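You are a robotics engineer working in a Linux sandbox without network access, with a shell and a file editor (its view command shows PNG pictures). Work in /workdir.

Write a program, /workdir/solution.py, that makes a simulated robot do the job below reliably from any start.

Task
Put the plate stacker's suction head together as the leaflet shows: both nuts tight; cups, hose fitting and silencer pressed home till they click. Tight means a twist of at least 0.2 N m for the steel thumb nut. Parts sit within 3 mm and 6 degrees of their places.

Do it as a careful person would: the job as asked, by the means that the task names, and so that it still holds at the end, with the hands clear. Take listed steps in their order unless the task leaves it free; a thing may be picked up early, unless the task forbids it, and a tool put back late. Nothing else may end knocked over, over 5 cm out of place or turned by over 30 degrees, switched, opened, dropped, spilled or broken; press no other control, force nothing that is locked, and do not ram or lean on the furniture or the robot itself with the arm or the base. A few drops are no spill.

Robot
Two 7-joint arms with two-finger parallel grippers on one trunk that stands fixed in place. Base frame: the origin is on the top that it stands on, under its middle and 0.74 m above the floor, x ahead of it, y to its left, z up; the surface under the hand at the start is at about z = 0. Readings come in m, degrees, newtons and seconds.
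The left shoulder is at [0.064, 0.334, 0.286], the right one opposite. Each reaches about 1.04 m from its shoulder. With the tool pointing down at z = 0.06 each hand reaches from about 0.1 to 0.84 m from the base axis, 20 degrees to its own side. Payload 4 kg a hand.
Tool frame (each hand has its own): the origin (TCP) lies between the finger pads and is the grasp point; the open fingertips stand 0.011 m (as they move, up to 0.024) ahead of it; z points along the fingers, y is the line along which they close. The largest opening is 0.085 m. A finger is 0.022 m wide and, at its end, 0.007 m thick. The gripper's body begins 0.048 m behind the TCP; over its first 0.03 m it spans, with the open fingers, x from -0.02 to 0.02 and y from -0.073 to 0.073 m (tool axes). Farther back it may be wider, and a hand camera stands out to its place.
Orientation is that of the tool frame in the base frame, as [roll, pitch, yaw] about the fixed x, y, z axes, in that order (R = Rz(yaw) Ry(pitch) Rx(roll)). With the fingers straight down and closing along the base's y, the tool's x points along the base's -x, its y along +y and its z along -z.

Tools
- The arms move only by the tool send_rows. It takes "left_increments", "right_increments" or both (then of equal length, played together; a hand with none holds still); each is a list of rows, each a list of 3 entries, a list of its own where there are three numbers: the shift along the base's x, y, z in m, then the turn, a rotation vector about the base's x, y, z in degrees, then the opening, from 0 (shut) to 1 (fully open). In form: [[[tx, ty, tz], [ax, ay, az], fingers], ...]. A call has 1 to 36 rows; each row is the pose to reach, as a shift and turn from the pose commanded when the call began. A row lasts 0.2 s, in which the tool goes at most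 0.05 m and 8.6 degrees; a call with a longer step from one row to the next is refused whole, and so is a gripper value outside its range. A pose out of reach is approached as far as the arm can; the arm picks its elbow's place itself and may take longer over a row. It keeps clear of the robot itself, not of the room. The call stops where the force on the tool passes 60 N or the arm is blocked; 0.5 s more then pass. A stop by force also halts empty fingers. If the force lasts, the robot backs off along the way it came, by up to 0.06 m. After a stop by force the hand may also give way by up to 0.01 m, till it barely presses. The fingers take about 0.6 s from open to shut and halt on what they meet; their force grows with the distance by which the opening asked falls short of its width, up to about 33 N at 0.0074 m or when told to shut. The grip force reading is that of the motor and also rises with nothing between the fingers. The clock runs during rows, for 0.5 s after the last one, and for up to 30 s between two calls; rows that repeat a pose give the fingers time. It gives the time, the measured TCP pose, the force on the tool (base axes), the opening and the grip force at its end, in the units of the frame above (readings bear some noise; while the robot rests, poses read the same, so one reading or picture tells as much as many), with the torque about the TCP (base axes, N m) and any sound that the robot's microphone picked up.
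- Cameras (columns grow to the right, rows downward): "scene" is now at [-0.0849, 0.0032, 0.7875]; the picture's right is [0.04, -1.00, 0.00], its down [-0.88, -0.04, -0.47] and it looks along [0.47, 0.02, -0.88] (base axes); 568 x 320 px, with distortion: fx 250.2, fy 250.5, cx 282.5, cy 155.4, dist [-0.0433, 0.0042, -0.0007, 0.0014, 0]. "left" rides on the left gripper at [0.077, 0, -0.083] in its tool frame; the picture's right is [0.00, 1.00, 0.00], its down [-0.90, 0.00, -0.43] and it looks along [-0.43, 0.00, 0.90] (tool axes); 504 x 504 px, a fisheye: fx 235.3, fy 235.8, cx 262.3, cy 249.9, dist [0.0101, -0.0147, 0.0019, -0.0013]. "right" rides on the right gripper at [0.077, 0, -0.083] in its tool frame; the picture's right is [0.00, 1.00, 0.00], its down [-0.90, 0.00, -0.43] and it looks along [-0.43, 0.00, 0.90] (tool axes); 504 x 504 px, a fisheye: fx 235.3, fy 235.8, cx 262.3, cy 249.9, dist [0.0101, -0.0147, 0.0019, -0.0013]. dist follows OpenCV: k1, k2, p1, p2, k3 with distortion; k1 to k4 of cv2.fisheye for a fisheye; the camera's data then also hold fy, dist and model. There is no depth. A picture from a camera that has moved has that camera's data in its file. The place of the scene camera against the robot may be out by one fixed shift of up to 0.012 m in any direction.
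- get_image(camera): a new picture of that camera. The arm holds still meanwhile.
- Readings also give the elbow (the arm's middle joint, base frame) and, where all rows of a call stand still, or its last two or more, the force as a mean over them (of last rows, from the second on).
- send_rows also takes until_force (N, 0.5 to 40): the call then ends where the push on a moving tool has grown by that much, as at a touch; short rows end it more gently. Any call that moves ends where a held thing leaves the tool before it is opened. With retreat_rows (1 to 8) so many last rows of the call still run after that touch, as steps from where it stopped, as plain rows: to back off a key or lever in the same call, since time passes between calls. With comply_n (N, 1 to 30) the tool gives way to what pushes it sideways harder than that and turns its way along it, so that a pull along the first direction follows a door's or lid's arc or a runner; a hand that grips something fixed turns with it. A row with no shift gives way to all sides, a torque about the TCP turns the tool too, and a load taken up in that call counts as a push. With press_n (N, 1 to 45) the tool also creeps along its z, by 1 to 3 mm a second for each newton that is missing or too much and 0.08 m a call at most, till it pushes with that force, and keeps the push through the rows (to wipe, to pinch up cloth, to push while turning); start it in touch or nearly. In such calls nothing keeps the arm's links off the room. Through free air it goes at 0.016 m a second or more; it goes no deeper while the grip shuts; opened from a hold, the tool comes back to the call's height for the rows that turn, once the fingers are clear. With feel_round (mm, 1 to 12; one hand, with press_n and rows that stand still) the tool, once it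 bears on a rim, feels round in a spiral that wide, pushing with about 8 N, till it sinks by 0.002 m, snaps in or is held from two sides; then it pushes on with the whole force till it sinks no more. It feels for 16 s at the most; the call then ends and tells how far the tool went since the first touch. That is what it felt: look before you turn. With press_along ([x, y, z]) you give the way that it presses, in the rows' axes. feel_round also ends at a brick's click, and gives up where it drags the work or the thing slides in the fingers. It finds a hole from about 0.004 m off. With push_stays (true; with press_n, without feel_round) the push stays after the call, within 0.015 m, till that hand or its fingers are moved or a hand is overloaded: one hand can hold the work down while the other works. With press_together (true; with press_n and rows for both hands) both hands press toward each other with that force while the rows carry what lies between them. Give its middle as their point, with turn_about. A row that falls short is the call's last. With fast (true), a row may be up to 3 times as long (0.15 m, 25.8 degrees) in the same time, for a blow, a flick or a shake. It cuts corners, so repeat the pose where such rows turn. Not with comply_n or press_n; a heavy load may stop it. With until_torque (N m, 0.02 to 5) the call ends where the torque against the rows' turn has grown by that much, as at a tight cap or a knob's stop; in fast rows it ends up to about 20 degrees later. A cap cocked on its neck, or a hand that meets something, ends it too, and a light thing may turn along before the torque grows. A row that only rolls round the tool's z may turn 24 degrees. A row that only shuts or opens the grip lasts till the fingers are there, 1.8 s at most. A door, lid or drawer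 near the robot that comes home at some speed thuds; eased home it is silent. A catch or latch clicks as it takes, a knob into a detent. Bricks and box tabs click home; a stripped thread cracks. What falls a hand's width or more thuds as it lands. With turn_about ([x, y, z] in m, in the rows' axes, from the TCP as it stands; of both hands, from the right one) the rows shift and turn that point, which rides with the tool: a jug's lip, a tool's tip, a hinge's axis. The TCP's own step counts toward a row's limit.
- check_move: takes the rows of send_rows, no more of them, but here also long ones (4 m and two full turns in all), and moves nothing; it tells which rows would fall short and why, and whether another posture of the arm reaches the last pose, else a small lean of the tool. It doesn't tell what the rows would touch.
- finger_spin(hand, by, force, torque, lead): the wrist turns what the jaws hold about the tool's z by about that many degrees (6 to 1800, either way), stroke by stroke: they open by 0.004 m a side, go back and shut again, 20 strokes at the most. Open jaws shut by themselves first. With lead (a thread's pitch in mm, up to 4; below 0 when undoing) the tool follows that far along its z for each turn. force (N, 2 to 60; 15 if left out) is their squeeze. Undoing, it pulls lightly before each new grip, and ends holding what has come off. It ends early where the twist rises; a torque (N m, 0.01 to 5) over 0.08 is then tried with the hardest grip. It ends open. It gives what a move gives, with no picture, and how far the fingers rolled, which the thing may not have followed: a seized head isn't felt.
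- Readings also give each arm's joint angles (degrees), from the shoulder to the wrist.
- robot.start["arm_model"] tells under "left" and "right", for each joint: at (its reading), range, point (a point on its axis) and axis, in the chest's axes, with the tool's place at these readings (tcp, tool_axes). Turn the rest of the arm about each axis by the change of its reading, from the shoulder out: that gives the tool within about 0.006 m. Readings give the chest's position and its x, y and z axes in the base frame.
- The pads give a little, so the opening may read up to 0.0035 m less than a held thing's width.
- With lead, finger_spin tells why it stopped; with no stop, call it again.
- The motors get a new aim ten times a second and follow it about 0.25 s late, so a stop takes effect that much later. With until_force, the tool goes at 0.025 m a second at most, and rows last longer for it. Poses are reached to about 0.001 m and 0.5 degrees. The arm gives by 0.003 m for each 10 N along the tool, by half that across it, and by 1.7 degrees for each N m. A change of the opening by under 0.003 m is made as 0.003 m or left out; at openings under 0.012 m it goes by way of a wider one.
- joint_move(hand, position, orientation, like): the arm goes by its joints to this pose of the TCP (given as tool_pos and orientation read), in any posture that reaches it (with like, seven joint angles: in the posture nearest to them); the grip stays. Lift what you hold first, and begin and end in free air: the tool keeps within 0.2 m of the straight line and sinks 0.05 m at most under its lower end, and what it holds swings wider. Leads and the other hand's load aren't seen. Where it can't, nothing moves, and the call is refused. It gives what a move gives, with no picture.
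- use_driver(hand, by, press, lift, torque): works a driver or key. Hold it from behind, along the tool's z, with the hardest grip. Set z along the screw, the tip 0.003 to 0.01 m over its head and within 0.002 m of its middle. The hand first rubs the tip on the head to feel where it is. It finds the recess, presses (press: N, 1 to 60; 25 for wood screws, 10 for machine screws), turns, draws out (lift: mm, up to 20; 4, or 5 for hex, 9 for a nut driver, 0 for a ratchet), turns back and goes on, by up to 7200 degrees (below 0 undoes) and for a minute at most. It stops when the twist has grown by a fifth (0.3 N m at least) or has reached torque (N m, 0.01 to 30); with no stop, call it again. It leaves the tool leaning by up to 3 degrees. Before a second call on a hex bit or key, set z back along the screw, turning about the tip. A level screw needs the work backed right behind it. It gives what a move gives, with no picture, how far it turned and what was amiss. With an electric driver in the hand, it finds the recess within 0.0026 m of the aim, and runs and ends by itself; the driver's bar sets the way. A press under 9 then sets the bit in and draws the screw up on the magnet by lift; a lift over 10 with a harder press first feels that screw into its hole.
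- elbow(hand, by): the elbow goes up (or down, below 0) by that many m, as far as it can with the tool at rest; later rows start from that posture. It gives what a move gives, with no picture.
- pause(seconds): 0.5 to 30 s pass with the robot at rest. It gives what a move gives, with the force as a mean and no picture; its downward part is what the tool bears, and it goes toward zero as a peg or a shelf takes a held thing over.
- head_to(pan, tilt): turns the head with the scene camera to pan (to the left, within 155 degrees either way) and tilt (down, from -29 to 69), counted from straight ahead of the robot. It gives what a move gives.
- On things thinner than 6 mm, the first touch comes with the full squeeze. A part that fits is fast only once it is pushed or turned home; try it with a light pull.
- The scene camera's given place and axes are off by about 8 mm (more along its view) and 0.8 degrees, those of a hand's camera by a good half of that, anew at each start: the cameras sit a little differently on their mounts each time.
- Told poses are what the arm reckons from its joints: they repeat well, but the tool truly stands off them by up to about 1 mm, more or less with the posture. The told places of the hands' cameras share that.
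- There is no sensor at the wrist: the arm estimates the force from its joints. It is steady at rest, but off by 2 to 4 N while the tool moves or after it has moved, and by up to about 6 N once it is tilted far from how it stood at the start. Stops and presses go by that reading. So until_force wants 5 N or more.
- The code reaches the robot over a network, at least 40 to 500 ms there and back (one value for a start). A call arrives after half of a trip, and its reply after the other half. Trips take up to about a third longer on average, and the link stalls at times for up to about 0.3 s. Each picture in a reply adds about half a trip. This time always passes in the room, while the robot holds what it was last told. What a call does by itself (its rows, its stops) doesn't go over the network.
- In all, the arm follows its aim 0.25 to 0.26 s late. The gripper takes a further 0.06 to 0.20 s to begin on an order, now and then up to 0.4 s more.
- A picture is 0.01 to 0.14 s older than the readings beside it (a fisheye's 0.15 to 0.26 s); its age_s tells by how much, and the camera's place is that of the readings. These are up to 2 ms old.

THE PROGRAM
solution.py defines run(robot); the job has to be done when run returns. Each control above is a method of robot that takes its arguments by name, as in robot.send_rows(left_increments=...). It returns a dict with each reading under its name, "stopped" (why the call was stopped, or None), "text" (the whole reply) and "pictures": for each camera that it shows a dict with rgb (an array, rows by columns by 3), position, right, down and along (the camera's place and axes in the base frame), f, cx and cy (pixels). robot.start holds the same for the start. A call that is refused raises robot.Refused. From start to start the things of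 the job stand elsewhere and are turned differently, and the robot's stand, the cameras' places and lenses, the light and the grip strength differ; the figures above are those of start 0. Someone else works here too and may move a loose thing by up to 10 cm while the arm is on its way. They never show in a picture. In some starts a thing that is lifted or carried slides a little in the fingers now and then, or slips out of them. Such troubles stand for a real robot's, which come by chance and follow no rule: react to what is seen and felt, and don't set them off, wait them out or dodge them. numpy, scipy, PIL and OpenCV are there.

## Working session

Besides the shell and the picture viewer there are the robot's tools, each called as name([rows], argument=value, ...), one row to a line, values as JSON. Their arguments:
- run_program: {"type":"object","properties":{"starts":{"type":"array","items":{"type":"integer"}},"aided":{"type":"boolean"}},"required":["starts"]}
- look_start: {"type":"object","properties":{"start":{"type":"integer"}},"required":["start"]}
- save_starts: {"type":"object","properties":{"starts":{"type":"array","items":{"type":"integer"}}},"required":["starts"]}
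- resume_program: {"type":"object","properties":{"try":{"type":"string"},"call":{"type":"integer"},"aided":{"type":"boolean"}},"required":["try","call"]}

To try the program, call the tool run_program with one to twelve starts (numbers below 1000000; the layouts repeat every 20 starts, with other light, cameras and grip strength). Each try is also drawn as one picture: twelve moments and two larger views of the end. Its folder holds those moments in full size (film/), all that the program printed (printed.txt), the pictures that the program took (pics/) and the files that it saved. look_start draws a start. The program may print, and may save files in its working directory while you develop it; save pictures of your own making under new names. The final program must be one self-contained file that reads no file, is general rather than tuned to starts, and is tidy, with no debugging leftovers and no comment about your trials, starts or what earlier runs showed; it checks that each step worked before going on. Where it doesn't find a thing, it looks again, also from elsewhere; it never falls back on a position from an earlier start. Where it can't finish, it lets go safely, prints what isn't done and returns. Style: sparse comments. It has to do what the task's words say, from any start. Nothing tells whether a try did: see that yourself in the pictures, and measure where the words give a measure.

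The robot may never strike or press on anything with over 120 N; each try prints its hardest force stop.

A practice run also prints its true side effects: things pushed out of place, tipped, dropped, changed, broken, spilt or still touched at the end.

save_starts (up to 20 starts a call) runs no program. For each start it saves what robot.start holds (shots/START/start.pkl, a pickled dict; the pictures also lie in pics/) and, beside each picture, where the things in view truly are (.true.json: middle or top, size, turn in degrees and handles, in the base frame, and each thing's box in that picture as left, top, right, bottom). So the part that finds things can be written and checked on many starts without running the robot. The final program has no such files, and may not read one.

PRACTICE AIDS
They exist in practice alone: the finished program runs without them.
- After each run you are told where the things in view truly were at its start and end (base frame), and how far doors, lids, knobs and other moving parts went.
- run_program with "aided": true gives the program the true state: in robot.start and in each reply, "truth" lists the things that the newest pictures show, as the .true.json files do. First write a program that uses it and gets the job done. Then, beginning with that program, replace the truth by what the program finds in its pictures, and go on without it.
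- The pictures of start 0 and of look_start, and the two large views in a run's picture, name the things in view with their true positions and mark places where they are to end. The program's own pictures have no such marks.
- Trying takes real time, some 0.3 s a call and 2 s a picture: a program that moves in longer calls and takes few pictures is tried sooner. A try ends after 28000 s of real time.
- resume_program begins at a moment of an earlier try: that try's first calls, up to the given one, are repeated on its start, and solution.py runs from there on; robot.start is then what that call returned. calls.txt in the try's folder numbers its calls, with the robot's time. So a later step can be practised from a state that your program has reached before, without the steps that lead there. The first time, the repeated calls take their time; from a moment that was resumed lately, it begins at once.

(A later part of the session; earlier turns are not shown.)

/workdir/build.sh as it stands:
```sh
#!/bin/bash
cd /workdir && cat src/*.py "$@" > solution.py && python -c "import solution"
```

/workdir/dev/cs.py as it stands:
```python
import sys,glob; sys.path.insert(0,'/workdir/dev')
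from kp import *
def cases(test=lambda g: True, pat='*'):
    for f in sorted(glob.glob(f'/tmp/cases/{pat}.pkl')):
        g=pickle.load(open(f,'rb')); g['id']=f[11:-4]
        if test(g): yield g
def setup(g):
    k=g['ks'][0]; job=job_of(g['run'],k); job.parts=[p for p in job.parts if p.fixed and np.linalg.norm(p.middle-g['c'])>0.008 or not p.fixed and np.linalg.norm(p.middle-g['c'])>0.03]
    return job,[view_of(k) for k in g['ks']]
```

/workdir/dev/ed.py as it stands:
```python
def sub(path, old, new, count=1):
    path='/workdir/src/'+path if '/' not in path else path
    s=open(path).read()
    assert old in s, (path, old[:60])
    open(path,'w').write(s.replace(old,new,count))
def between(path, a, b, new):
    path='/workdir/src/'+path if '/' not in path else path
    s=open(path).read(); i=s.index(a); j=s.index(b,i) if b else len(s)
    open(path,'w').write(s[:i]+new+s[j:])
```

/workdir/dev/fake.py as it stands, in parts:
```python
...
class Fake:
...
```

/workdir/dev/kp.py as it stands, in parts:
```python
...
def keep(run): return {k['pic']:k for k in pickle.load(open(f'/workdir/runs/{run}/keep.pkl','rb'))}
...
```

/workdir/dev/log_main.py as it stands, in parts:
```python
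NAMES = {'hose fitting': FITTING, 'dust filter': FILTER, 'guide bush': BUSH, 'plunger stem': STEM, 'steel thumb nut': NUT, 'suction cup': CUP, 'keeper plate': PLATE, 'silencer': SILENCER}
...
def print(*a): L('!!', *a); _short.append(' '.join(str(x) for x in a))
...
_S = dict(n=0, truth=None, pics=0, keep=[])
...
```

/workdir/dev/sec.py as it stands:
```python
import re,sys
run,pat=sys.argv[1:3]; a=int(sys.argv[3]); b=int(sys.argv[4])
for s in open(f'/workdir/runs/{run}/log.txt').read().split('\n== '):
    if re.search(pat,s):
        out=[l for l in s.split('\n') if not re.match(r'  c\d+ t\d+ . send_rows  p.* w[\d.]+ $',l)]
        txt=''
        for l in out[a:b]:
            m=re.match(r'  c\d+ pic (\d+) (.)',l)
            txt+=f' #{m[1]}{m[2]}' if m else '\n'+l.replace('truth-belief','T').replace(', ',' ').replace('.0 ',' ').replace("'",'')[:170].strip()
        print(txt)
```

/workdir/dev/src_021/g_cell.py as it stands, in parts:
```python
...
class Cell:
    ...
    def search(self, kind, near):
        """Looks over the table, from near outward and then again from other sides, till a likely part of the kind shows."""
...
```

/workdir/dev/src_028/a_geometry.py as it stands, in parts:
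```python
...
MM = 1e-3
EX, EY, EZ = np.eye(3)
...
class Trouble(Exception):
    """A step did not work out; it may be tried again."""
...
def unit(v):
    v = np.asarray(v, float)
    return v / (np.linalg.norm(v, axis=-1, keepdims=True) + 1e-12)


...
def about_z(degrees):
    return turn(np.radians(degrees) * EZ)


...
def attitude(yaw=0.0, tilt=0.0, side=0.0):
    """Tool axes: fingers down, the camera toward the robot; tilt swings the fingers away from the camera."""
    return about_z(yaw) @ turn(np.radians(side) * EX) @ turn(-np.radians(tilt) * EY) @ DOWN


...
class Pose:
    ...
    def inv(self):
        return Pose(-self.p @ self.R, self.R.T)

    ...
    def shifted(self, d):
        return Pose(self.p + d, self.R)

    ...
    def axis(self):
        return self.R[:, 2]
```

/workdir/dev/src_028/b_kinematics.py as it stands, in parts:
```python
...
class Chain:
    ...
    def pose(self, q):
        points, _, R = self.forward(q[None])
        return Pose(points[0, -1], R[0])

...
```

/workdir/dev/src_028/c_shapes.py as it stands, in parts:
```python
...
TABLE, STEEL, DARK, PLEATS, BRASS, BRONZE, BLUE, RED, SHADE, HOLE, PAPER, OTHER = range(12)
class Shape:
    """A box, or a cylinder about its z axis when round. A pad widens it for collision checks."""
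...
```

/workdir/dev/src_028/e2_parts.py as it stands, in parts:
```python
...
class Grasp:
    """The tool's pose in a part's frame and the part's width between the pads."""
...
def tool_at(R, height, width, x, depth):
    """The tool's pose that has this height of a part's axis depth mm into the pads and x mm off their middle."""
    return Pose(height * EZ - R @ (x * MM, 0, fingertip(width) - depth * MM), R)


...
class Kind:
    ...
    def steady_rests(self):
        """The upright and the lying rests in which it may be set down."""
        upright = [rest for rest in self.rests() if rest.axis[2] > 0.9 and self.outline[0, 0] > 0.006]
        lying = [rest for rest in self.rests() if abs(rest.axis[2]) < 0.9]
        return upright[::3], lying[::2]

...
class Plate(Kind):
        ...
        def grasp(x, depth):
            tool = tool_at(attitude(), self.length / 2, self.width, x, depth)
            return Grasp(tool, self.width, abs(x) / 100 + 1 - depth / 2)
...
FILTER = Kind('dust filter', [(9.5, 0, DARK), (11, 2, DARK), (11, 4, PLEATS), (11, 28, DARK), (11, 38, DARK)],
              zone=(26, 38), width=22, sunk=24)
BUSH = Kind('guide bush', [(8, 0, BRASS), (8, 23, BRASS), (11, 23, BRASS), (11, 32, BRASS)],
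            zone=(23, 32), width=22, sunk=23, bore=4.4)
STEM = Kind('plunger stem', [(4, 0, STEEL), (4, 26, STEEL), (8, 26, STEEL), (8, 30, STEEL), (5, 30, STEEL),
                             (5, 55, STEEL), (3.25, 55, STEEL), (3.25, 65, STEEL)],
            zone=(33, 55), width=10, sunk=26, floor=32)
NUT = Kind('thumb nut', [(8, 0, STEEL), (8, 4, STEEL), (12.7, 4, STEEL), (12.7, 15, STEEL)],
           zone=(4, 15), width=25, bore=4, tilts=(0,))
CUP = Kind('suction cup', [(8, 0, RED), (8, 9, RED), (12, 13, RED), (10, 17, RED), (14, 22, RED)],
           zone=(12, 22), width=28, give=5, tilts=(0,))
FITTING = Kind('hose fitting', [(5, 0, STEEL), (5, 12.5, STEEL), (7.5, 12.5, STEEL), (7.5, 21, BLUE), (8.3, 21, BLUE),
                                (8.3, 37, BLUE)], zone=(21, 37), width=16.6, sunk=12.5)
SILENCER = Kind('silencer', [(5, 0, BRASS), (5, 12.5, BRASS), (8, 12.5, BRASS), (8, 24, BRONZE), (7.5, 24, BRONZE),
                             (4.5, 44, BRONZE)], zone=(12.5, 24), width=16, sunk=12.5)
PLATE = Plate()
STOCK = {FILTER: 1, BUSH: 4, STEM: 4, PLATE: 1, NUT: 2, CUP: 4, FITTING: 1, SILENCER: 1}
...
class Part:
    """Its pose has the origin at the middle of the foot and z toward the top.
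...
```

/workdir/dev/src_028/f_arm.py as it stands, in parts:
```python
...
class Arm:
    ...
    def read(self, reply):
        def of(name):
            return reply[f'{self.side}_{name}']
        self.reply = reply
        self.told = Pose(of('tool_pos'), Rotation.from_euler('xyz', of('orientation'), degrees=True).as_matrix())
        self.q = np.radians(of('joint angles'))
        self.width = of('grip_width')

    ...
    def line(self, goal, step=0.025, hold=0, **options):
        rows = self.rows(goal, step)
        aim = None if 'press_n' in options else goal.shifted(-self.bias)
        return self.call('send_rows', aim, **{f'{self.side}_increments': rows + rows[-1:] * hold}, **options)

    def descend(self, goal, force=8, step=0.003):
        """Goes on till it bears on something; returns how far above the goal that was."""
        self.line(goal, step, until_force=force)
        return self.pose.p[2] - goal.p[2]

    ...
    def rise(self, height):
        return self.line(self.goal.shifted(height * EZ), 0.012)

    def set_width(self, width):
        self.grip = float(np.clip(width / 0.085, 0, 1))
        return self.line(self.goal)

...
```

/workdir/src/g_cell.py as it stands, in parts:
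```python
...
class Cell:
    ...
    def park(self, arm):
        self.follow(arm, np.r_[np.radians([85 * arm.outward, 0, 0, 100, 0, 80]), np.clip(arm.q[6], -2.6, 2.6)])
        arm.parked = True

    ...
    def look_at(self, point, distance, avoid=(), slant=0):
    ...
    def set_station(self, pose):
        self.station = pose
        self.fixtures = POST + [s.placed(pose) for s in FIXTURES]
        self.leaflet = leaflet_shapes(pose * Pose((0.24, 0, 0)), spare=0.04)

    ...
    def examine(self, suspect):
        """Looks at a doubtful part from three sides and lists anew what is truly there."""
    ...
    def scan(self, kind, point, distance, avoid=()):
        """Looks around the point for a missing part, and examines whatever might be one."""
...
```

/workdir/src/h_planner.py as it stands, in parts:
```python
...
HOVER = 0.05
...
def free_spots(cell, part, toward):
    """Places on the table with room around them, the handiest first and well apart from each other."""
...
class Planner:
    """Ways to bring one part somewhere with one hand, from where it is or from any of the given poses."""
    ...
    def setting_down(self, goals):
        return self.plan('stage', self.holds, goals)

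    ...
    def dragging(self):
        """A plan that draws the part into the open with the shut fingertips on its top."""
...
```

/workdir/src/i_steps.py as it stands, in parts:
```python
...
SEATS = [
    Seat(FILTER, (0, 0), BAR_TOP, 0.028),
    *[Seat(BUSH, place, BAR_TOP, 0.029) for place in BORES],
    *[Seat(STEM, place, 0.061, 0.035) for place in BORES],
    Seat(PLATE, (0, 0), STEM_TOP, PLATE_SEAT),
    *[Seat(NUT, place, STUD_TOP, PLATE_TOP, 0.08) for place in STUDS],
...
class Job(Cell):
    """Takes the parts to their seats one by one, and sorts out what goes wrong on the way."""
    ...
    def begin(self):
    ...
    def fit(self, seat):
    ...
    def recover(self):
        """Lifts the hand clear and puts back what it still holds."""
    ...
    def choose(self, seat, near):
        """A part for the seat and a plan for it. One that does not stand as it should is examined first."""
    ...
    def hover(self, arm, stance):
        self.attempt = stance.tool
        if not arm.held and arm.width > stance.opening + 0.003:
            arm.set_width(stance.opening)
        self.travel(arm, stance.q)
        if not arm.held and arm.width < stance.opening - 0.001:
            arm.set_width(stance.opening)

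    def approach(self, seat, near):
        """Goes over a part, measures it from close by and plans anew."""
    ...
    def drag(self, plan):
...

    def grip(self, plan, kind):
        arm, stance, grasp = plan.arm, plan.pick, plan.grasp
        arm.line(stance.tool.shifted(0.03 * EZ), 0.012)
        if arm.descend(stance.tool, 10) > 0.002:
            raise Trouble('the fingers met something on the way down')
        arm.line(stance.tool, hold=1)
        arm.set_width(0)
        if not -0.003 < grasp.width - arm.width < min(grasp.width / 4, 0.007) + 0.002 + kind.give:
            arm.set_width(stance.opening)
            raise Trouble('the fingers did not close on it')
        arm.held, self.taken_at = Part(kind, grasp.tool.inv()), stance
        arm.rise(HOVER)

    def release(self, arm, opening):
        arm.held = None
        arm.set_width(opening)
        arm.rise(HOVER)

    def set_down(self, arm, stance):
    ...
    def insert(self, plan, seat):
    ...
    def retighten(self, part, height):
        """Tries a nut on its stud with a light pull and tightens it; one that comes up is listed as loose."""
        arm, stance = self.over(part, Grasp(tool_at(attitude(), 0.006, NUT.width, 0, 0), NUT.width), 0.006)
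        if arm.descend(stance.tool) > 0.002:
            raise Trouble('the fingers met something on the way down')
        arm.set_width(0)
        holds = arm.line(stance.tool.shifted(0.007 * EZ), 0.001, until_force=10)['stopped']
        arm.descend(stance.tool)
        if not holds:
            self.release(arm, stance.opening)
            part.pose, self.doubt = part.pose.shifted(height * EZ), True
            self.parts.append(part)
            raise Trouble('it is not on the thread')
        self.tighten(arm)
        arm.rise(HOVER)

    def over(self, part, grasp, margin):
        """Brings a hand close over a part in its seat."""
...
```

```bash
cd /workdir && sed -n '876,882p' runs/028_start705/calls.txt; cat > dev/mk_resume.py <<'EOF'
import sys; sys.path.insert(0,'/workdir/dev')
from cs import *
import re
cases={}
for spec in sys.argv[1:]:
    run,pic=spec.split(':'); ks=keep(run); k=ks[int(pic)]; log=open(f'/workdir/runs/{run}/log.txt').read()
    bias=eval(re.search(r'^station \[.*?\] (\[\[.*?\]\])',log,re.M)[1])
    mounts={}
    for n,side in re.findall(r'c\d+ pic (\d+) (\w+)',log):
        if int(n) in ks:
            m=Pose(*ks[int(n)]['tool']).inv()*Pose(*ks[int(n)]['cam']); mounts[side]=(m.p.tolist(),m.R.tolist())
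    t=float(open(f'/workdir/runs/{run}/calls.txt').read().split('\n')[k['n']-1].split()[1])
    print(run,'resume at call',k['n'],open(f'/workdir/runs/{run}/calls.txt').read().split('\n')[k['n']-1])
    L=lambda a: np.round(a,6).tolist()
    cases[t]=dict(bias=bias,mounts=mounts,station=[L(a) for a in k['station']],seat=k['seat'],leaflet=[[L(a) for a in s] for s in k['leaflet']],parts=[(n,L(p),L(R),f) for n,p,R,f in k['parts']])
model=Fake(0).start['arm_model']
def plain(x): return {a:plain(b) for a,b in x.items()} if isinstance(x,dict) else [plain(a) for a in x] if isinstance(x,(list,tuple,np.ndarray)) else x
open('/workdir/dev/resume_main.py','w').write(f'''

_CASES = {cases!r}
_MODEL = {plain(model)!r}
CAP = 1e9
def _run(robot):
    start = dict(robot.start); case = _CASES[min(_CASES, key=lambda t: abs(t - start['t']))]
    start['arm_model'] = _MODEL; start['pictures'] = dict(left=None, right=None)
    robot.start = start
    globals()['camera_pose'] = lambda picture: Pose()
    job = Job(robot)
    for arm, bias in zip(job.arms, case['bias']):
        arm.bias = np.array(bias) * MM; arm.mount = Pose(*map(np.array, case['mounts'][arm.side])); arm.grip = min(1.0, arm.width / 0.085)
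        arm.parked = abs(abs(arm.q[0]) - np.radians(85)) < 0.02
    job.set_station(Pose(*map(np.array, case['station'])))
    job.leaflet = [Shape(Pose(np.array(p), np.array(R)), h, PAPER, pad=0.006) for p, R, h in case['leaflet']]
    K = {{k.name: k for k in STOCK}}
    for n, p, R, f in case['parts']:
        job.parts.append(Part(K[n], Pose(np.array(p), np.array(R)), f)); job.parts[-1].fixed = f
    job.plate = next(p for p in job.parts if p.kind is PLATE)
    globals()['CAP'] = start['t'] + 700
    try: job.fit(SEATS[case['seat']]); print('fitted')
    except Trouble as t: print('FAILED', t); job.recover()
    for arm in job.arms: job.park(arm)
''')
EOF
python dev/mk_resume.py 028_start716:120 028_start705:185 && ./build.sh dev/log_main.py dev/resume_main.py && grep -n "camera_pose" src/*.py
```

```text
876 2252.7 s get_image
877 2260.5 s joint_move
878 2260.6 s get_image
879 2264.3 s joint_move
880 2264.3 s get_image
881 2280.9 s send_rows
882 2285.7 s joint_move
028_start716 resume at call 665 665 1497.0 s joint_move
028_start705 resume at call 878 878 2260.6 s get_image
src/d_camera.py:5:def camera_pose(picture):
src/f_arm.py:18:        self.mount = Pose(CAMERA_AT, (self.told.inv() * camera_pose(robot.start['pictures'][side])).R)
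src/g_cell.py:223:            pose = rough_station(View(picture, camera_pose(picture)))
```

resume_program(try="028_start716", call=665, aided=true)

```text
start 716: the program ran to its end; ended at 2083 s after 208 calls; force stops 0; side effects: none; picture: runs/029_start716/film.png
truly, at the start (base frame, m): guide bush middle [0.344, 0.343, 0.016], turned 1.0 degrees; plunger stem middle [0.294, 0.303, 0.039], turned -90.0 degrees; guide bush middle [0.098, 0.243, 0.016], turned 53.0 degrees; plunger stem middle [0.294, 0.261, 0.039], turned -90.0 degrees; guide bush middle [0.332, 0.21, 0.016], turned -4.0 degrees; plunger stem middle [0.294, 0.219, 0.039], turned -90.0 degrees; guide bush middle [0.123, -0.093, 0.016], turned -31.0 degrees; plunger stem middle [0.294, 0.177, 0.039], turned -90.0 degrees; dust filter middle [0.327, -0.336, 0.019], turned -74.0 degrees; keeper plate middle [0.39, 0.22, 0.015], turned -90.0 degrees; suction cup middle [0.248, -0.257, 0.031], turned -90.0 degrees; suction cup middle [0.248, -0.299, 0.031], turned -90.0 degrees; suction cup middle [0.248, -0.341, 0.031], turned -90.0 degrees; suction cup middle [0.248, -0.383, 0.031], turned -90.0 degrees; steel thumb nut middle [0.458, -0.21, 0.008], turned 164.0 degrees; steel thumb nut middle [0.198, -0.248, 0.008], turned -40.0 degrees
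truly, at the end (base frame, m): guide bush middle [0.273, -0.004, 0.045], turned -99.0 degrees; plunger stem middle [0.274, -0.003, 0.068], turned -165.0 degrees; guide bush middle [0.273, -0.076, 0.045], turned 128.0 degrees; plunger stem middle [0.29, -0.097, 0.061], turned -37.0 degrees; guide bush middle [0.308, -0.076, 0.045], turned -64.0 degrees; plunger stem middle [0.307, -0.004, 0.061], turned -90.0 degrees; guide bush middle [0.114, -0.092, 0.009], turned 22.0 degrees; plunger stem middle [0.361, 0.088, 0.008], turned 58.0 degrees; dust filter middle [0.289, -0.04, 0.047], turned -34.0 degrees; keeper plate middle [0.391, 0.168, 0.015], turned -89.0 degrees; suction cup middle [0.248, -0.257, 0.031], turned -90.0 degrees; suction cup middle [0.248, -0.299, 0.031], turned -90.0 degrees; suction cup middle [0.248, -0.341, 0.031], turned -90.0 degrees; suction cup middle [0.248, -0.383, 0.031], turned -90.0 degrees; steel thumb nut middle [0.519, -0.153, 0.008], turned -116.0 degrees; steel thumb nut middle [0.517, -0.012, 0.012], turned -22.0 degrees
thumb nut: it slipped out of the fingers
thumb nut: it is upside down and finds no thread
thumb nut: it is upside down and finds no thread
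thumb nut: it slipped out of the fingers
thumb nut: the fingers did not close on it
DEV TIME CAP | t 2083 calls 204 real 839 cpu 217
```

resume_program(try="028_start705", call=879, aided=true)

```text
start 705: the program ran to its end; ended at 2412 s after 53 calls; force stops 0; side effects: none; picture: runs/030_start705/film.png
truly, at the start (base frame, m): guide bush middle [0.189, 0.161, 0.016], turned -175.0 degrees; plunger stem middle [0.294, 0.403, 0.039], turned -90.0 degrees; guide bush middle [0.332, 0.464, 0.016], turned 125.0 degrees; plunger stem middle [0.294, 0.361, 0.039], turned -90.0 degrees; guide bush middle [0.373, 0.122, 0.016], turned -31.0 degrees; plunger stem middle [0.294, 0.319, 0.039], turned -90.0 degrees; guide bush middle [0.379, 0.191, 0.016], turned 37.0 degrees; plunger stem middle [0.294, 0.277, 0.039], turned -90.0 degrees; dust filter middle [0.482, -0.187, 0.019], turned 21.0 degrees; keeper plate middle [0.39, 0.32, 0.015], turned -90.0 degrees; suction cup middle [0.248, -0.157, 0.031], turned -90.0 degrees; suction cup middle [0.248, -0.199, 0.031], turned -90.0 degrees; suction cup middle [0.248, -0.241, 0.031], turned -90.0 degrees; suction cup middle [0.248, -0.283, 0.031], turned -90.0 degrees; steel thumb nut middle [0.478, 0.072, 0.008], turned -40.0 degrees; steel thumb nut middle [0.406, -0.028, 0.008], turned -64.0 degrees
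truly, at the end (base frame, m): plunger stem middle [0.274, 0.023, 0.068], turned -120.0 degrees; guide bush middle [0.273, 0.023, 0.045], turned 98.0 degrees; plunger stem middle [0.274, 0.096, 0.068], turned -45.0 degrees; guide bush middle [0.274, 0.096, 0.045], turned 36.0 degrees; plunger stem middle [0.308, 0.096, 0.068], turned -118.0 degrees; keeper plate middle [0.29, 0.06, 0.069], turned -90.0 degrees; suction cup middle [0.308, 0.096, 0.102], turned -120.0 degrees; suction cup middle [0.274, 0.023, 0.102], turned 120.0 degrees; suction cup middle [0.307, 0.023, 0.102], turned -105.0 degrees; suction cup middle [0.274, 0.096, 0.102], turned -62.0 degrees; steel thumb nut middle [0.29, -0.018, 0.08], turned 59.0 degrees; steel thumb nut middle [0.29, 0.138, 0.08], turned -93.0 degrees; hose fitting middle [0.171, -0.047, 0.008], turned -81.0 degrees; silencer middle [0.186, 0.104, 0.008], turned 172.0 degrees
fitted | t 2412 calls 53 real 202 cpu 135
```

```bash
cd /workdir; python dev/sec.py 029_start716 nut 0 400 | cut -c1-200 | head -150
```

```text
== thumb nut [0 -78 80.0] cpu 1
plan None #1r #2r #3r
examined thumb nut [246.8 -25.1 7.1] -> None T [-17.1 -87.6 0.9] tilt 0 #4r
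scanned [-0 -78 0.0] [( nut [-92 -212 8.0])]
plan left seat tilt 0 short 0 low 4.5 open 39 cost 1.0 #5l
measured thumb nut [-91.1 -211.9 7.1] tilt 0 share 0.88  T [1.8 0.2 0.9] tilt 0
plan left seat tilt 0 short 0 low 4.5 open 39 cost 0.2
c22 t1431 l send_rows {until_force: 10} p[-90.9 -212.1 28.2] F[0 0 -1.0] w39.6
!! thumb nut: it slipped out of the fingers #6l
scanned [-91.4 -212.2 0.0] [( nut [-88 -276 8.0])] #7l #8r #9r
examined thumb nut [-89 -276.7 5.7] -> (thumb nut [-89 -276.7 5.7] tilt 0 ) T [0.7 0.1 2.3] tilt 180
plan left seat tilt 0 short 0 low 4.5 open 39 cost 1.1 #10l
measured thumb nut [-88.7 -277 5.0] tilt 1 share 0.83  T [0.4 0.3 3.0] tilt 180
plan left seat tilt 0 short 0 low 4.5 open 39 cost 0.4
c47 t1495 l send_rows {until_force: 10} p[-88.1 -276.6 28.8] F[0 1 -0.0] w39.2 #11l
in hand T [0.3 0.7 0.5] tilt 179
c54 t1505 l send_rows {until_force: 8} p[0.4 -77.9 103.7] F[0 1 -1.0] w25.2
!! thumb nut: it is upside down and finds no thread
c59 t1514 l send_rows {until_force: 6} p[-88.5 -277.2 28.3] F[0 -0 3.0] w25.2 #12l
shows False 0.36 [-0.6 0.8 1.0] T [-88.2 -198.7 -72.5] tilt 180
shows False 0.43 [-0.3 0.6 -0.1] T [-88.2 -198.7 -76.0] tilt 180
shows False 0.34 [-0.1 0.3 -0.9] T [-88.2 -198.7 -79.5] tilt 180 #13l
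scanned [0.3 -78.2 0.0] [( nut [-89 -277 8.0])]
plan left drag tilt 0 short 0 low 0 open 0 cost 0.6 onward 20 to [-123.2 -257 15.1] [-0.  0. -1.] #14l
measured thumb nut [-89.7 -276.8 7.6] tilt 179 share 0.88  T [1.5 0.1 0.4] tilt 180
plan left stage tilt 120 short 0 low -6.2 open 29 cost 6.5 onward 20 to [150 -50.1 15.0] [ 0.  0. -1.] #15l
measured thumb nut [-89.6 -276.5 7.6] tilt 179 share 0.85  T [1.3 -0.1 0.4] tilt 180
plan left stage tilt 120 short 0 low -6.2 open 29 cost 6.3 onward 20 to [150 -50.1 15.0] [ 0.  0. -1.]
c77 t1561 l send_rows {until_force: 10} p[-98.1 -262.6 23.5] F[1 -1 -1.0] w30
refused left joint_move was refused: it found no way there; nothing moved [52 27 -26 108 -72 -38 59.0] [34 42 -14 104 -76 12 106.0]
refused left joint_move was refused: it found no way there; nothing moved [44 33 -23 107 -72 -21 76.0] [31 45 -11 104 -76 20 115.0]
c87 t1584 l send_rows {until_force: 6} p[153.8 -34.8 23.5] F[0 -1 2.0] w24 #16l #17l #18l
examined thumb nut [149.4 -52.6 7.8] -> (thumb nut [149.4 -52.5 5.7] tilt 0 ) T [0.3 0.8 2.3] tilt 180
plan left seat tilt 0 short 0 low 4.5 open 39 cost 0.1 #19l
measured thumb nut [149.3 -52 5.1] tilt 0 share 0.88  T [0.4 0.3 2.9] tilt 180
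plan left seat tilt 0 short 0 low 4.5 open 39 cost 0.0
c104 t1629 l send_rows {until_force: 10} p[149.5 -52.1 28.6] F[1 0 -0.0] w39.6 #20l
in hand T [0.9 0.2 -0.6] tilt 180
c111 t1638 l send_rows {until_force: 8} p[0.4 -78.1 102.1] F[1 0 -1.0] w24
!! thumb nut: it is upside down and finds no thread
c116 t1646 l send_rows {until_force: 6} p[149.1 -52.5 28.7] F[0 1 4.0] w24 #21l
shows False 0.34 [-0.5 0.5 0.7] T [149.8 26.3 -72.5] tilt 180
shows False 0.33 [-0.6 0.7 0.0] T [149.8 26.3 -76.0] tilt 180
shows False 0.33 [-0.7 0.5 -0.3] T [149.8 26.3 -79.5] tilt 180 #22l
scanned [0 -78.5 0.0] [( nut [149 -52 8.0])]
plan left stage tilt 120 short 0 low -5.7 open 39 cost 2.1 onward 5.9 to [153.7 -43.6 12.7] [-0.5 -0.9  0. ] #23l
measured thumb nut [148.9 -52.4 7.4] tilt 180 share 0.84  T [0.8 0.7 0.6] tilt 180
plan left stage tilt 120 short 0 low -5.7 open 39 cost 2 onward 5.8 to [153.7 -43.6 12.7] [-0.5 -0.9  0. ]
c130 t1687 l send_rows {until_force: 10} p[141.1 -65.6 22.8] F[1 2 1.0] w39.6
c137 t1702 l send_rows {until_force: 6} p[157.9 -36.9 27.9] F[1 -0 3.0] w25.6 #24l #25l #26l
examined thumb nut [147.1 -49.5 12.5] -> (thumb nut [147.1 -49.5 12.5] tilt 90 ) T [0.6 0.8 -0.5] tilt 90
plan left stage tilt 60 short 0 low 1.7 open 39 cost 1.9 onward 0.2 to [150 -50.1 0.0] [0. 0. 1.] #27l
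measured thumb nut [147 -49.7 12.0] tilt 90 share 0.8  T [0.8 1 0.0] tilt 90
plan left stage tilt 60 short 0 low 1.7 open 39 cost 1.9 onward 0.2 to [150 -50.1 0.0] [0. 0. 1.]
c152 t1738 l send_rows {until_force: 10} p[138.5 -63.3 27.7] F[1 2 0.0] w39.2
!! thumb nut: it slipped out of the fingers #28l #29l #30l #31l
examined thumb nut [6.4 -8.2 85.7] -> None T [221.3 36.5 -73.7] tilt 90 #32l #33l #34l
examined thumb nut [10.1 -68.5 85.4] -> (thumb nut [5 -63.4 80.6] tilt 180 ) T [224.7 -49.3 -72.6] tilt 0
scanned [138.7 -63.6 0.0] [( nut [5 -63 81.0])]
plan left stage tilt 135 short 0 low -0.7 open 39 cost 3 onward 5.8 to [146.3 56.4 12.7] [ 0.5 -0.9  0. ] #35l
measured thumb nut [-0.8 -64.3 80.5] tilt 180 share 0.36  T [230.5 -48.4 -72.5] tilt 0
plan right stage tilt 135 short 0 low -0.7 open 39 cost 4.5 onward 6 to [-257.6 -99.8 12.7] [1. 0. 0.] #36r
measured thumb nut [-2.1 -67.6 80.5] tilt 180 share 0.39  T [231.9 -45 -72.5] tilt 0
plan right stage tilt 135 short 0 low -0.7 open 39 cost 2.3 onward 6 to [150 -42.6 12.7] [-0. -1.  0.]
c183 t1894 r send_rows {until_force: 10} p[4.9 -79.1 97.7] F[-1 1 1.0] w39.2
!! thumb nut: the fingers did not close on it #37r
shows True 0.5 [-0.2 -0.1 0.7] T [229.8 -34.7 -72.5] tilt 0
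c194 t1910 r send_rows {until_force: 8} p[-0.5 -78.2 103.2] F[1 -1 2.0] w37.2
c196 t1913 r send_rows {until_force: 10} p[-0.4 -78.1 103.4] F[1 -0 2.0] w7.6 {stopped: stopped in row 5 (right hand): F}
c197 t1914 r send_rows {until_force: 8} p[-0.4 -78.1 103.4] F[1 -0 2.0] w7.6
c198 t1984 r finger_sp {by: 720 lead: 1.25 torque: 0.45} p[0.4 -78 104.7] F[2 -1 1.0] w14 {stopped: it turns too hard or the strokes slip at about 0.39 N m fingers roll
c201 t2023 r finger_sp {by: 720 lead: 1.25 torque: 0.4} p[0.2 -77.9 103.6] F[1 -0 -1.0] w14 {stopped: the twist at the wrist rose to the torque asked for fingers rolled
c204 t2083 r finger_sp {by: 720 lead: 1.25 torque: 0.4} p[0.1 -77.9 103.4] F[-1 -0 -1.0] w14 {stopped: it turns too hard or the strokes slip at about 0.34 N m fingers r
!! DEV TIME CAP
```

View /workdir/runs/029_start716/film.png

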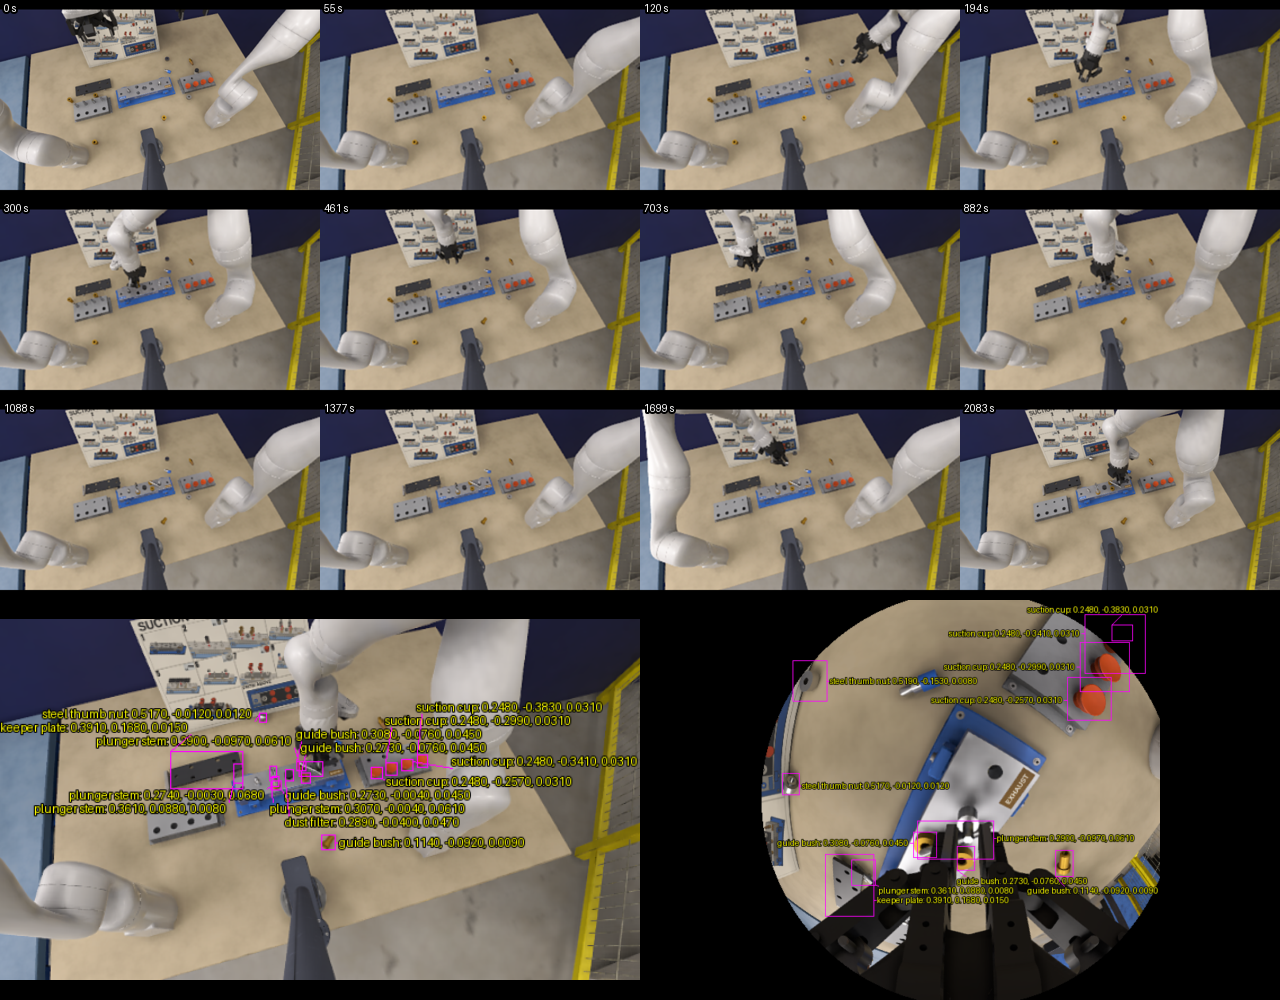

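```bash
cd /workdir && cat > /tmp/e.py <<'EOF'
import sys; sys.path.insert(0,'/workdir/dev')
from ed import *
f='i_steps.py'
sub(f,"""        arm, stance = self.over(part, Grasp(tool_at(attitude(), 0.006, NUT.width, 0, 0), NUT.width), 0.006)
        if arm.descend(stance.tool) > 0.002:
            raise Trouble('the fingers met something on the way down')
        arm.set_width(0)
        holds""","""        grasp = Grasp(tool_at(attitude(), 0.006, NUT.width, 0, 0), NUT.width)
        arm, stance = self.over(part, grasp, 0.006)
        self.close_on(arm, stance, grasp, NUT)
        holds""")
between(f,"    def grip(self, plan, kind):","    def release(",'''    def close_on(self, arm, stance, grasp, kind):
        if arm.descend(stance.tool, 10) > 0.002:
            raise Trouble('the fingers met something on the way down')
        arm.line(stance.tool, hold=1)
        arm.set_width(0)
        if not -0.003 < grasp.width - arm.width < min(grasp.width / 4, 0.007) + 0.002 + kind.give:
            arm.set_width(stance.opening)
            raise Trouble('the fingers did not close on it')

    def grip(self, plan, kind):
        arm = plan.arm
        arm.line(plan.pick.tool.shifted(0.03 * EZ), 0.012)
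        self.close_on(arm, plan.pick, plan.grasp, kind)
        arm.held, self.taken_at = Part(kind, plan.grasp.tool.inv()), plan.pick
        arm.rise(HOVER)

''')
EOF
python /tmp/e.py && cat > dev/drag_main.py <<'EOF'


CAP = 2500
_S['tail'] = 14
def _tilted_drag(self, shift, tilt):
    product, self.ways_out = itertools.product, lambda: [shift]
    itertools.product = lambda a, *b, **k: product(a, (tilt,)) if b == ((0, 25, -25, 45),) else product(a, *b, **k)
    try: return self.dragging()
    finally: itertools.product = product
def _truth(job, kind, p):
    job.look_at(p, 0.25)
    t = min((x for x in _S['truth'] if NAMES.get(x['name']) is kind), key=lambda x: np.linalg.norm(p - x['centre']), default=None)
    return (np.array(t['centre']), t['tilt']) if t else (np.full(3, np.nan), -1)
def _run(robot):
    job = Job(robot); job.begin()
    rng = np.random.default_rng(int(abs(job.station.p.sum()) * 1e7))
    for kind in (NUT, NUT, NUT, NUT, rng.choice([FILTER, CUP, BUSH]), rng.choice([FITTING, SILENCER, STEM])):
        seat = next(s for s in SEATS if s.kind is kind); job.failed, job.cleared = [], []
        L('==', kind.name)
        try:
            _, part = job.choose(seat, job.station.p)
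            if abs(part.pose.axis[2]) > 0.5:
                best = Planner.best
                def lay(self, seat):
                    spots = list(itertools.islice(free_spots(job, self.part, job.station((0.1, 0, 0))), 2))
                    return self.setting_down([r.shifted(s) for r in kind.steady_rests()[1] for s in spots])
                Planner.best = lay
                try: plan = job.approach(seat, part.middle)
                finally: Planner.best = best
                job.grip(plan, kind); job.set_down(plan.arm, plan.place)
                part = job.examine(job.parts[-1])
            if not part: continue
            tilt, yaw = rng.choice([25, -25, 45, 0]), rng.choice([0, 180, 0, 180, 20, 200, 90])
            shift = 0.065 * about_z(yaw) @ unit(part.pose.axis * (1, 1, 0))
            before, t0 = _truth(job, kind, part.middle)
            plan = _tilted_drag(Planner(job, part), shift, tilt)
            if not plan: print(kind.name, 'no drag plan', tilt, yaw); continue
            job.hover(plan.arm, plan.pick); job.parts.remove(part); job.drag(plan)
            after, t1 = _truth(job, kind, part.middle + shift / 2)
            d = after - before
            print(kind.name[-6:], 'tilt', tilt, 'yaw', yaw, 'lean', round(plan.pick.tool.axis @ unit(shift), 2), 'along', round(d @ unit(shift) * 1e3), 'aside', round(d @ np.cross(EZ, unit(shift)) * 1e3), t0, '->', t1)
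            job.scan(kind, part.middle + shift, 0.25)
        except Trouble as t:
            print(kind.name, t); job.recover()
    for arm in job.arms: job.park(arm)
EOF
./build.sh dev/log_main.py dev/drag_main.py
```

```text
(no output)
```

run_program(starts=[800,803,806,809], aided=true)

```text
start 800: the program ran to its end; ended at 428 s after 179 calls; force stops 0; side effects: none; picture: runs/031_start800/film.png
truly, at the start (base frame, m): guide bush middle [0.324, 0.254, 0.009], turned -140.0 degrees; plunger stem middle [0.294, 0.203, 0.039], turned -90.0 degrees; guide bush middle [0.381, -0.035, 0.016], turned 134.0 degrees; plunger stem middle [0.294, 0.161, 0.039], turned -90.0 degrees; guide bush middle [0.137, 0.033, 0.016], turned 156.0 degrees; plunger stem middle [0.294, 0.119, 0.039], turned -90.0 degrees; guide bush middle [0.277, 0.3, 0.016], turned -57.0 degrees; plunger stem middle [0.294, 0.077, 0.039], turned -90.0 degrees; dust filter middle [0.406, -0.159, 0.019], turned 51.0 degrees; keeper plate middle [0.39, 0.12, 0.015], turned -90.0 degrees; suction cup middle [0.248, -0.357, 0.031], turned -90.0 degrees; suction cup middle [0.248, -0.399, 0.031], turned -90.0 degrees; suction cup middle [0.248, -0.441, 0.031], turned -90.0 degrees; suction cup middle [0.248, -0.483, 0.031], turned -90.0 degrees; steel thumb nut middle [0.116, -0.448, 0.008], turned -152.0 degrees; steel thumb nut middle [0.402, -0.34, 0.008], turned -108.0 degrees
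truly, at the end (base frame, m): guide bush middle [0.324, 0.254, 0.009], turned -140.0 degrees; plunger stem middle [0.294, 0.203, 0.039], turned -90.0 degrees; guide bush middle [0.381, -0.035, 0.016], turned 134.0 degrees; plunger stem middle [0.294, 0.161, 0.039], turned -90.0 degrees; guide bush middle [0.137, 0.033, 0.016], turned 156.0 degrees; plunger stem middle [0.294, 0.119, 0.039], turned -90.0 degrees; guide bush middle [0.277, 0.3, 0.016], turned -57.0 degrees; plunger stem middle [0.294, 0.077, 0.039], turned -90.0 degrees; dust filter middle [0.137, -0.051, 0.011], turned 30.0 degrees; keeper plate middle [0.39, 0.12, 0.015], turned -90.0 degrees; suction cup middle [0.248, -0.357, 0.031], turned -90.0 degrees; suction cup middle [0.248, -0.399, 0.031], turned -90.0 degrees; suction cup middle [0.248, -0.441, 0.031], turned -90.0 degrees; suction cup middle [0.248, -0.483, 0.031], turned -90.0 degrees; steel thumb nut middle [0.116, -0.448, 0.008], turned -152.0 degrees; steel thumb nut middle [0.39, -0.088, 0.012], turned -1.0 degrees
mb nut tilt 0 yaw 0 lean -0.0 along 24 aside 0 90 -> 180
thumb nut no drag plan 0 90
thumb nut no drag plan 0 180
thumb nut no drag plan 0 200
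filter tilt -25 yaw 180 lean 0.37 along 13 aside -1 90 -> 90
plunger stem none was found that can be taken | t 428 calls 175 real 354 cpu 98

start 803: the program ran to its end; ended at 606 s after 241 calls; force stops 0; side effects: none; picture: runs/031_start803/film.png
truly, at the start (base frame, m): guide bush middle [0.153, 0.022, 0.016], turned -80.0 degrees; plunger stem middle [0.294, 0.203, 0.039], turned -90.0 degrees; guide bush middle [0.168, -0.078, 0.016], turned 171.0 degrees; plunger stem middle [0.294, 0.161, 0.039], turned -90.0 degrees; guide bush middle [0.433, -0.036, 0.016], turned 55.0 degrees; plunger stem middle [0.294, 0.119, 0.039], turned -90.0 degrees; guide bush middle [0.337, -0.016, 0.024], turned 82.0 degrees; plunger stem middle [0.294, 0.077, 0.039], turned -90.0 degrees; dust filter middle [0.167, -0.195, 0.019], turned 36.0 degrees; keeper plate middle [0.39, 0.12, 0.015], turned -90.0 degrees; suction cup middle [0.248, -0.357, 0.031], turned -90.0 degrees; suction cup middle [0.248, -0.399, 0.031], turned -90.0 degrees; suction cup middle [0.248, -0.441, 0.031], turned -90.0 degrees; suction cup middle [0.248, -0.483, 0.031], turned -90.0 degrees; steel thumb nut middle [0.462, -0.102, 0.008], turned 102.0 degrees; steel thumb nut middle [0.361, -0.405, 0.008], turned 124.0 degrees
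truly, at the end (base frame, m): guide bush middle [0.153, 0.022, 0.016], turned -80.0 degrees; plunger stem middle [0.294, 0.203, 0.039], turned -90.0 degrees; guide bush middle [0.168, -0.078, 0.016], turned 171.0 degrees; plunger stem middle [0.294, 0.161, 0.039], turned -90.0 degrees; guide bush middle [0.433, -0.036, 0.016], turned 55.0 degrees; plunger stem middle [0.294, 0.119, 0.039], turned -90.0 degrees; guide bush middle [0.337, -0.016, 0.024], turned 82.0 degrees; plunger stem middle [0.294, 0.077, 0.039], turned -90.0 degrees; dust filter middle [0.167, -0.195, 0.019], turned 36.0 degrees; keeper plate middle [0.39, 0.12, 0.015], turned -90.0 degrees; suction cup middle [0.51, 0.155, 0.011], turned -107.0 degrees; suction cup middle [0.248, -0.399, 0.031], turned -92.0 degrees; suction cup middle [0.248, -0.441, 0.031], turned -90.0 degrees; suction cup middle [0.248, -0.483, 0.031], turned -90.0 degrees; steel thumb nut middle [0.426, -0.227, 0.008], turned 60.0 degrees; steel thumb nut middle [0.361, -0.405, 0.008], turned 124.0 degrees
mb nut tilt 45 yaw 180 lean 0.68 along 18 aside 0 90 -> 0
mb nut tilt 25 yaw 0 lean 0.37 along 13 aside 0 90 -> 180
mb nut tilt 25 yaw 20 lean 0.38 along 9 aside 1 90 -> 180
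mb nut tilt 45 yaw 200 lean 0.43 along 16 aside -3 90 -> 0
on cup tilt 45 yaw 90 lean 0.15 along 10 aside 0 73 -> 73
plunger stem none was found that can be taken | t 606 calls 241 real 435 cpu 97

start 806: the program ran to its end; ended at 458 s after 189 calls; force stops 0; side effects: none; picture: runs/031_start806/film.png
truly, at the start (base frame, m): guide bush middle [0.283, 0.258, 0.016], turned -139.0 degrees; plunger stem middle [0.244, 0.353, 0.039], turned -90.0 degrees; guide bush middle [0.118, 0.25, 0.016], turned 117.0 degrees; plunger stem middle [0.244, 0.311, 0.039], turned -90.0 degrees; guide bush middle [0.093, 0.013, 0.016], turned 117.0 degrees; plunger stem middle [0.244, 0.269, 0.039], turned -90.0 degrees; guide bush middle [0.435, 0.202, 0.016], turned 124.0 degrees; plunger stem middle [0.244, 0.227, 0.039], turned -90.0 degrees; dust filter middle [0.358, -0.248, 0.019], turned -53.0 degrees; keeper plate middle [0.34, 0.27, 0.015], turned -90.0 degrees; suction cup middle [0.198, -0.207, 0.031], turned -90.0 degrees; suction cup middle [0.198, -0.249, 0.031], turned -90.0 degrees; suction cup middle [0.198, -0.291, 0.031], turned -90.0 degrees; suction cup middle [0.198, -0.333, 0.031], turned -90.0 degrees; steel thumb nut middle [0.147, -0.386, 0.008], turned 85.0 degrees; steel thumb nut middle [0.381, -0.079, 0.008], turned 139.0 degrees
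truly, at the end (base frame, m): guide bush middle [0.283, 0.258, 0.016], turned -139.0 degrees; plunger stem middle [0.244, 0.353, 0.039], turned -90.0 degrees; guide bush middle [0.118, 0.25, 0.016], turned 117.0 degrees; plunger stem middle [0.244, 0.311, 0.039], turned -90.0 degrees; guide bush middle [0.093, 0.013, 0.016], turned 117.0 degrees; plunger stem middle [0.244, 0.269, 0.039], turned -90.0 degrees; guide bush middle [0.435, 0.202, 0.016], turned 124.0 degrees; plunger stem middle [0.244, 0.227, 0.039], turned -90.0 degrees; dust filter middle [0.412, -0.104, 0.011], turned 30.0 degrees; keeper plate middle [0.34, 0.27, 0.015], turned -90.0 degrees; suction cup middle [0.198, -0.207, 0.031], turned -90.0 degrees; suction cup middle [0.198, -0.249, 0.031], turned -90.0 degrees; suction cup middle [0.198, -0.291, 0.031], turned -90.0 degrees; suction cup middle [0.198, -0.333, 0.031], turned -90.0 degrees; steel thumb nut middle [0.147, -0.386, 0.008], turned 85.0 degrees; steel thumb nut middle [0.372, 0.003, 0.012], turned -150.0 degrees
thumb nut it slipped out of the fingers
mb nut tilt 25 yaw 180 lean 0.42 along -1 aside 1 90 -> 90
mb nut tilt 0 yaw 90 lean 0.0 along 20 aside 0 90 -> 90
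mb nut tilt -25 yaw 200 lean 0.39 along -2 aside 1 90 -> 90
filter tilt -25 yaw 180 lean 0.41 along 24 aside 0 90 -> 90
Traceback (most recent call last):
  File "solution.py", line 2237, in run
    try: _run(Proxy())
         ~~~~^^^^^^^^^
  File "solution.py", line 2285, in _run
    print(kind.name[-6:], 'tilt', tilt, 'yaw', yaw, 'lean', round(plan.pick.tool.axis @ unit(shift), 2), 'along', round(d @ unit(shift) * 1e3), 'aside', round(d @ np.cross(EZ, unit(shift)) * 1e3), t0, '->', t1)
                                                                                                                  ~~~~~^^^^^^^^^^^^^^^^^^^^^^^
ValueError: cannot convert float NaN to integer
 | t 457 calls 188 real 353 cpu 85

start 809: the program ran to its end; ended at 606 s after 238 calls; force stops 0; side effects: none; picture: runs/031_start809/film.png
truly, at the start (base frame, m): guide bush middle [0.14, -0.097, 0.016], turned 140.0 degrees; plunger stem middle [0.294, 0.153, 0.039], turned -90.0 degrees; guide bush middle [0.457, -0.05, 0.016], turned -79.0 degrees; plunger stem middle [0.294, 0.111, 0.039], turned -90.0 degrees; guide bush middle [0.181, 0.022, 0.016], turned -90.0 degrees; plunger stem middle [0.294, 0.069, 0.039], turned -90.0 degrees; guide bush middle [0.135, 0.093, 0.016], turned -84.0 degrees; plunger stem middle [0.294, 0.027, 0.039], turned -90.0 degrees; dust filter middle [0.331, -0.597, 0.019], turned -136.0 degrees; keeper plate middle [0.39, 0.07, 0.015], turned -90.0 degrees; suction cup middle [0.248, -0.407, 0.031], turned -90.0 degrees; suction cup middle [0.248, -0.449, 0.031], turned -90.0 degrees; suction cup middle [0.248, -0.491, 0.031], turned -90.0 degrees; suction cup middle [0.248, -0.533, 0.031], turned -90.0 degrees; steel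 thumb nut middle [0.448, -0.502, 0.008], turned -111.0 degrees; steel thumb nut middle [0.408, -0.343, 0.008], turned 25.0 degrees
truly, at the end (base frame, m): guide bush middle [0.425, -0.059, 0.009], turned -44.0 degrees; plunger stem middle [0.294, 0.153, 0.039], turned -90.0 degrees; guide bush middle [0.471, 0.037, 0.016], turned -75.0 degrees; plunger stem middle [0.294, 0.111, 0.039], turned -90.0 degrees; guide bush middle [0.181, 0.022, 0.016], turned -90.0 degrees; plunger stem middle [0.294, 0.069, 0.039], turned -90.0 degrees; guide bush middle [0.135, 0.093, 0.016], turned -84.0 degrees; plunger stem middle [0.294, 0.027, 0.039], turned -90.0 degrees; dust filter middle [0.331, -0.597, 0.019], turned -136.0 degrees; keeper plate middle [0.39, 0.07, 0.015], turned -90.0 degrees; suction cup middle [0.248, -0.407, 0.031], turned -90.0 degrees; suction cup middle [0.248, -0.449, 0.031], turned -90.0 degrees; suction cup middle [0.248, -0.491, 0.031], turned -90.0 degrees; suction cup middle [0.248, -0.533, 0.031], turned -90.0 degrees; steel thumb nut middle [0.448, -0.502, 0.008], turned -111.0 degrees; steel thumb nut middle [0.414, -0.214, 0.008], turned 77.0 degrees
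mb nut tilt 25 yaw 0 lean -0.12 along 20 aside 0 90 -> 180
mb nut tilt 0 yaw 200 lean -0.0 along 16 aside -1 90 -> 0
mb nut tilt 25 yaw 200 lean 0.15 along 14 aside -4 90 -> 0
mb nut tilt -25 yaw 20 lean -0.36 along 25 aside -7 90 -> 180
e bush tilt 45 yaw 200 lean 0.61 along 57 aside 0 83 -> 83
plunger stem none was found that can be taken | t 606 calls 238 real 449 cpu 96
```

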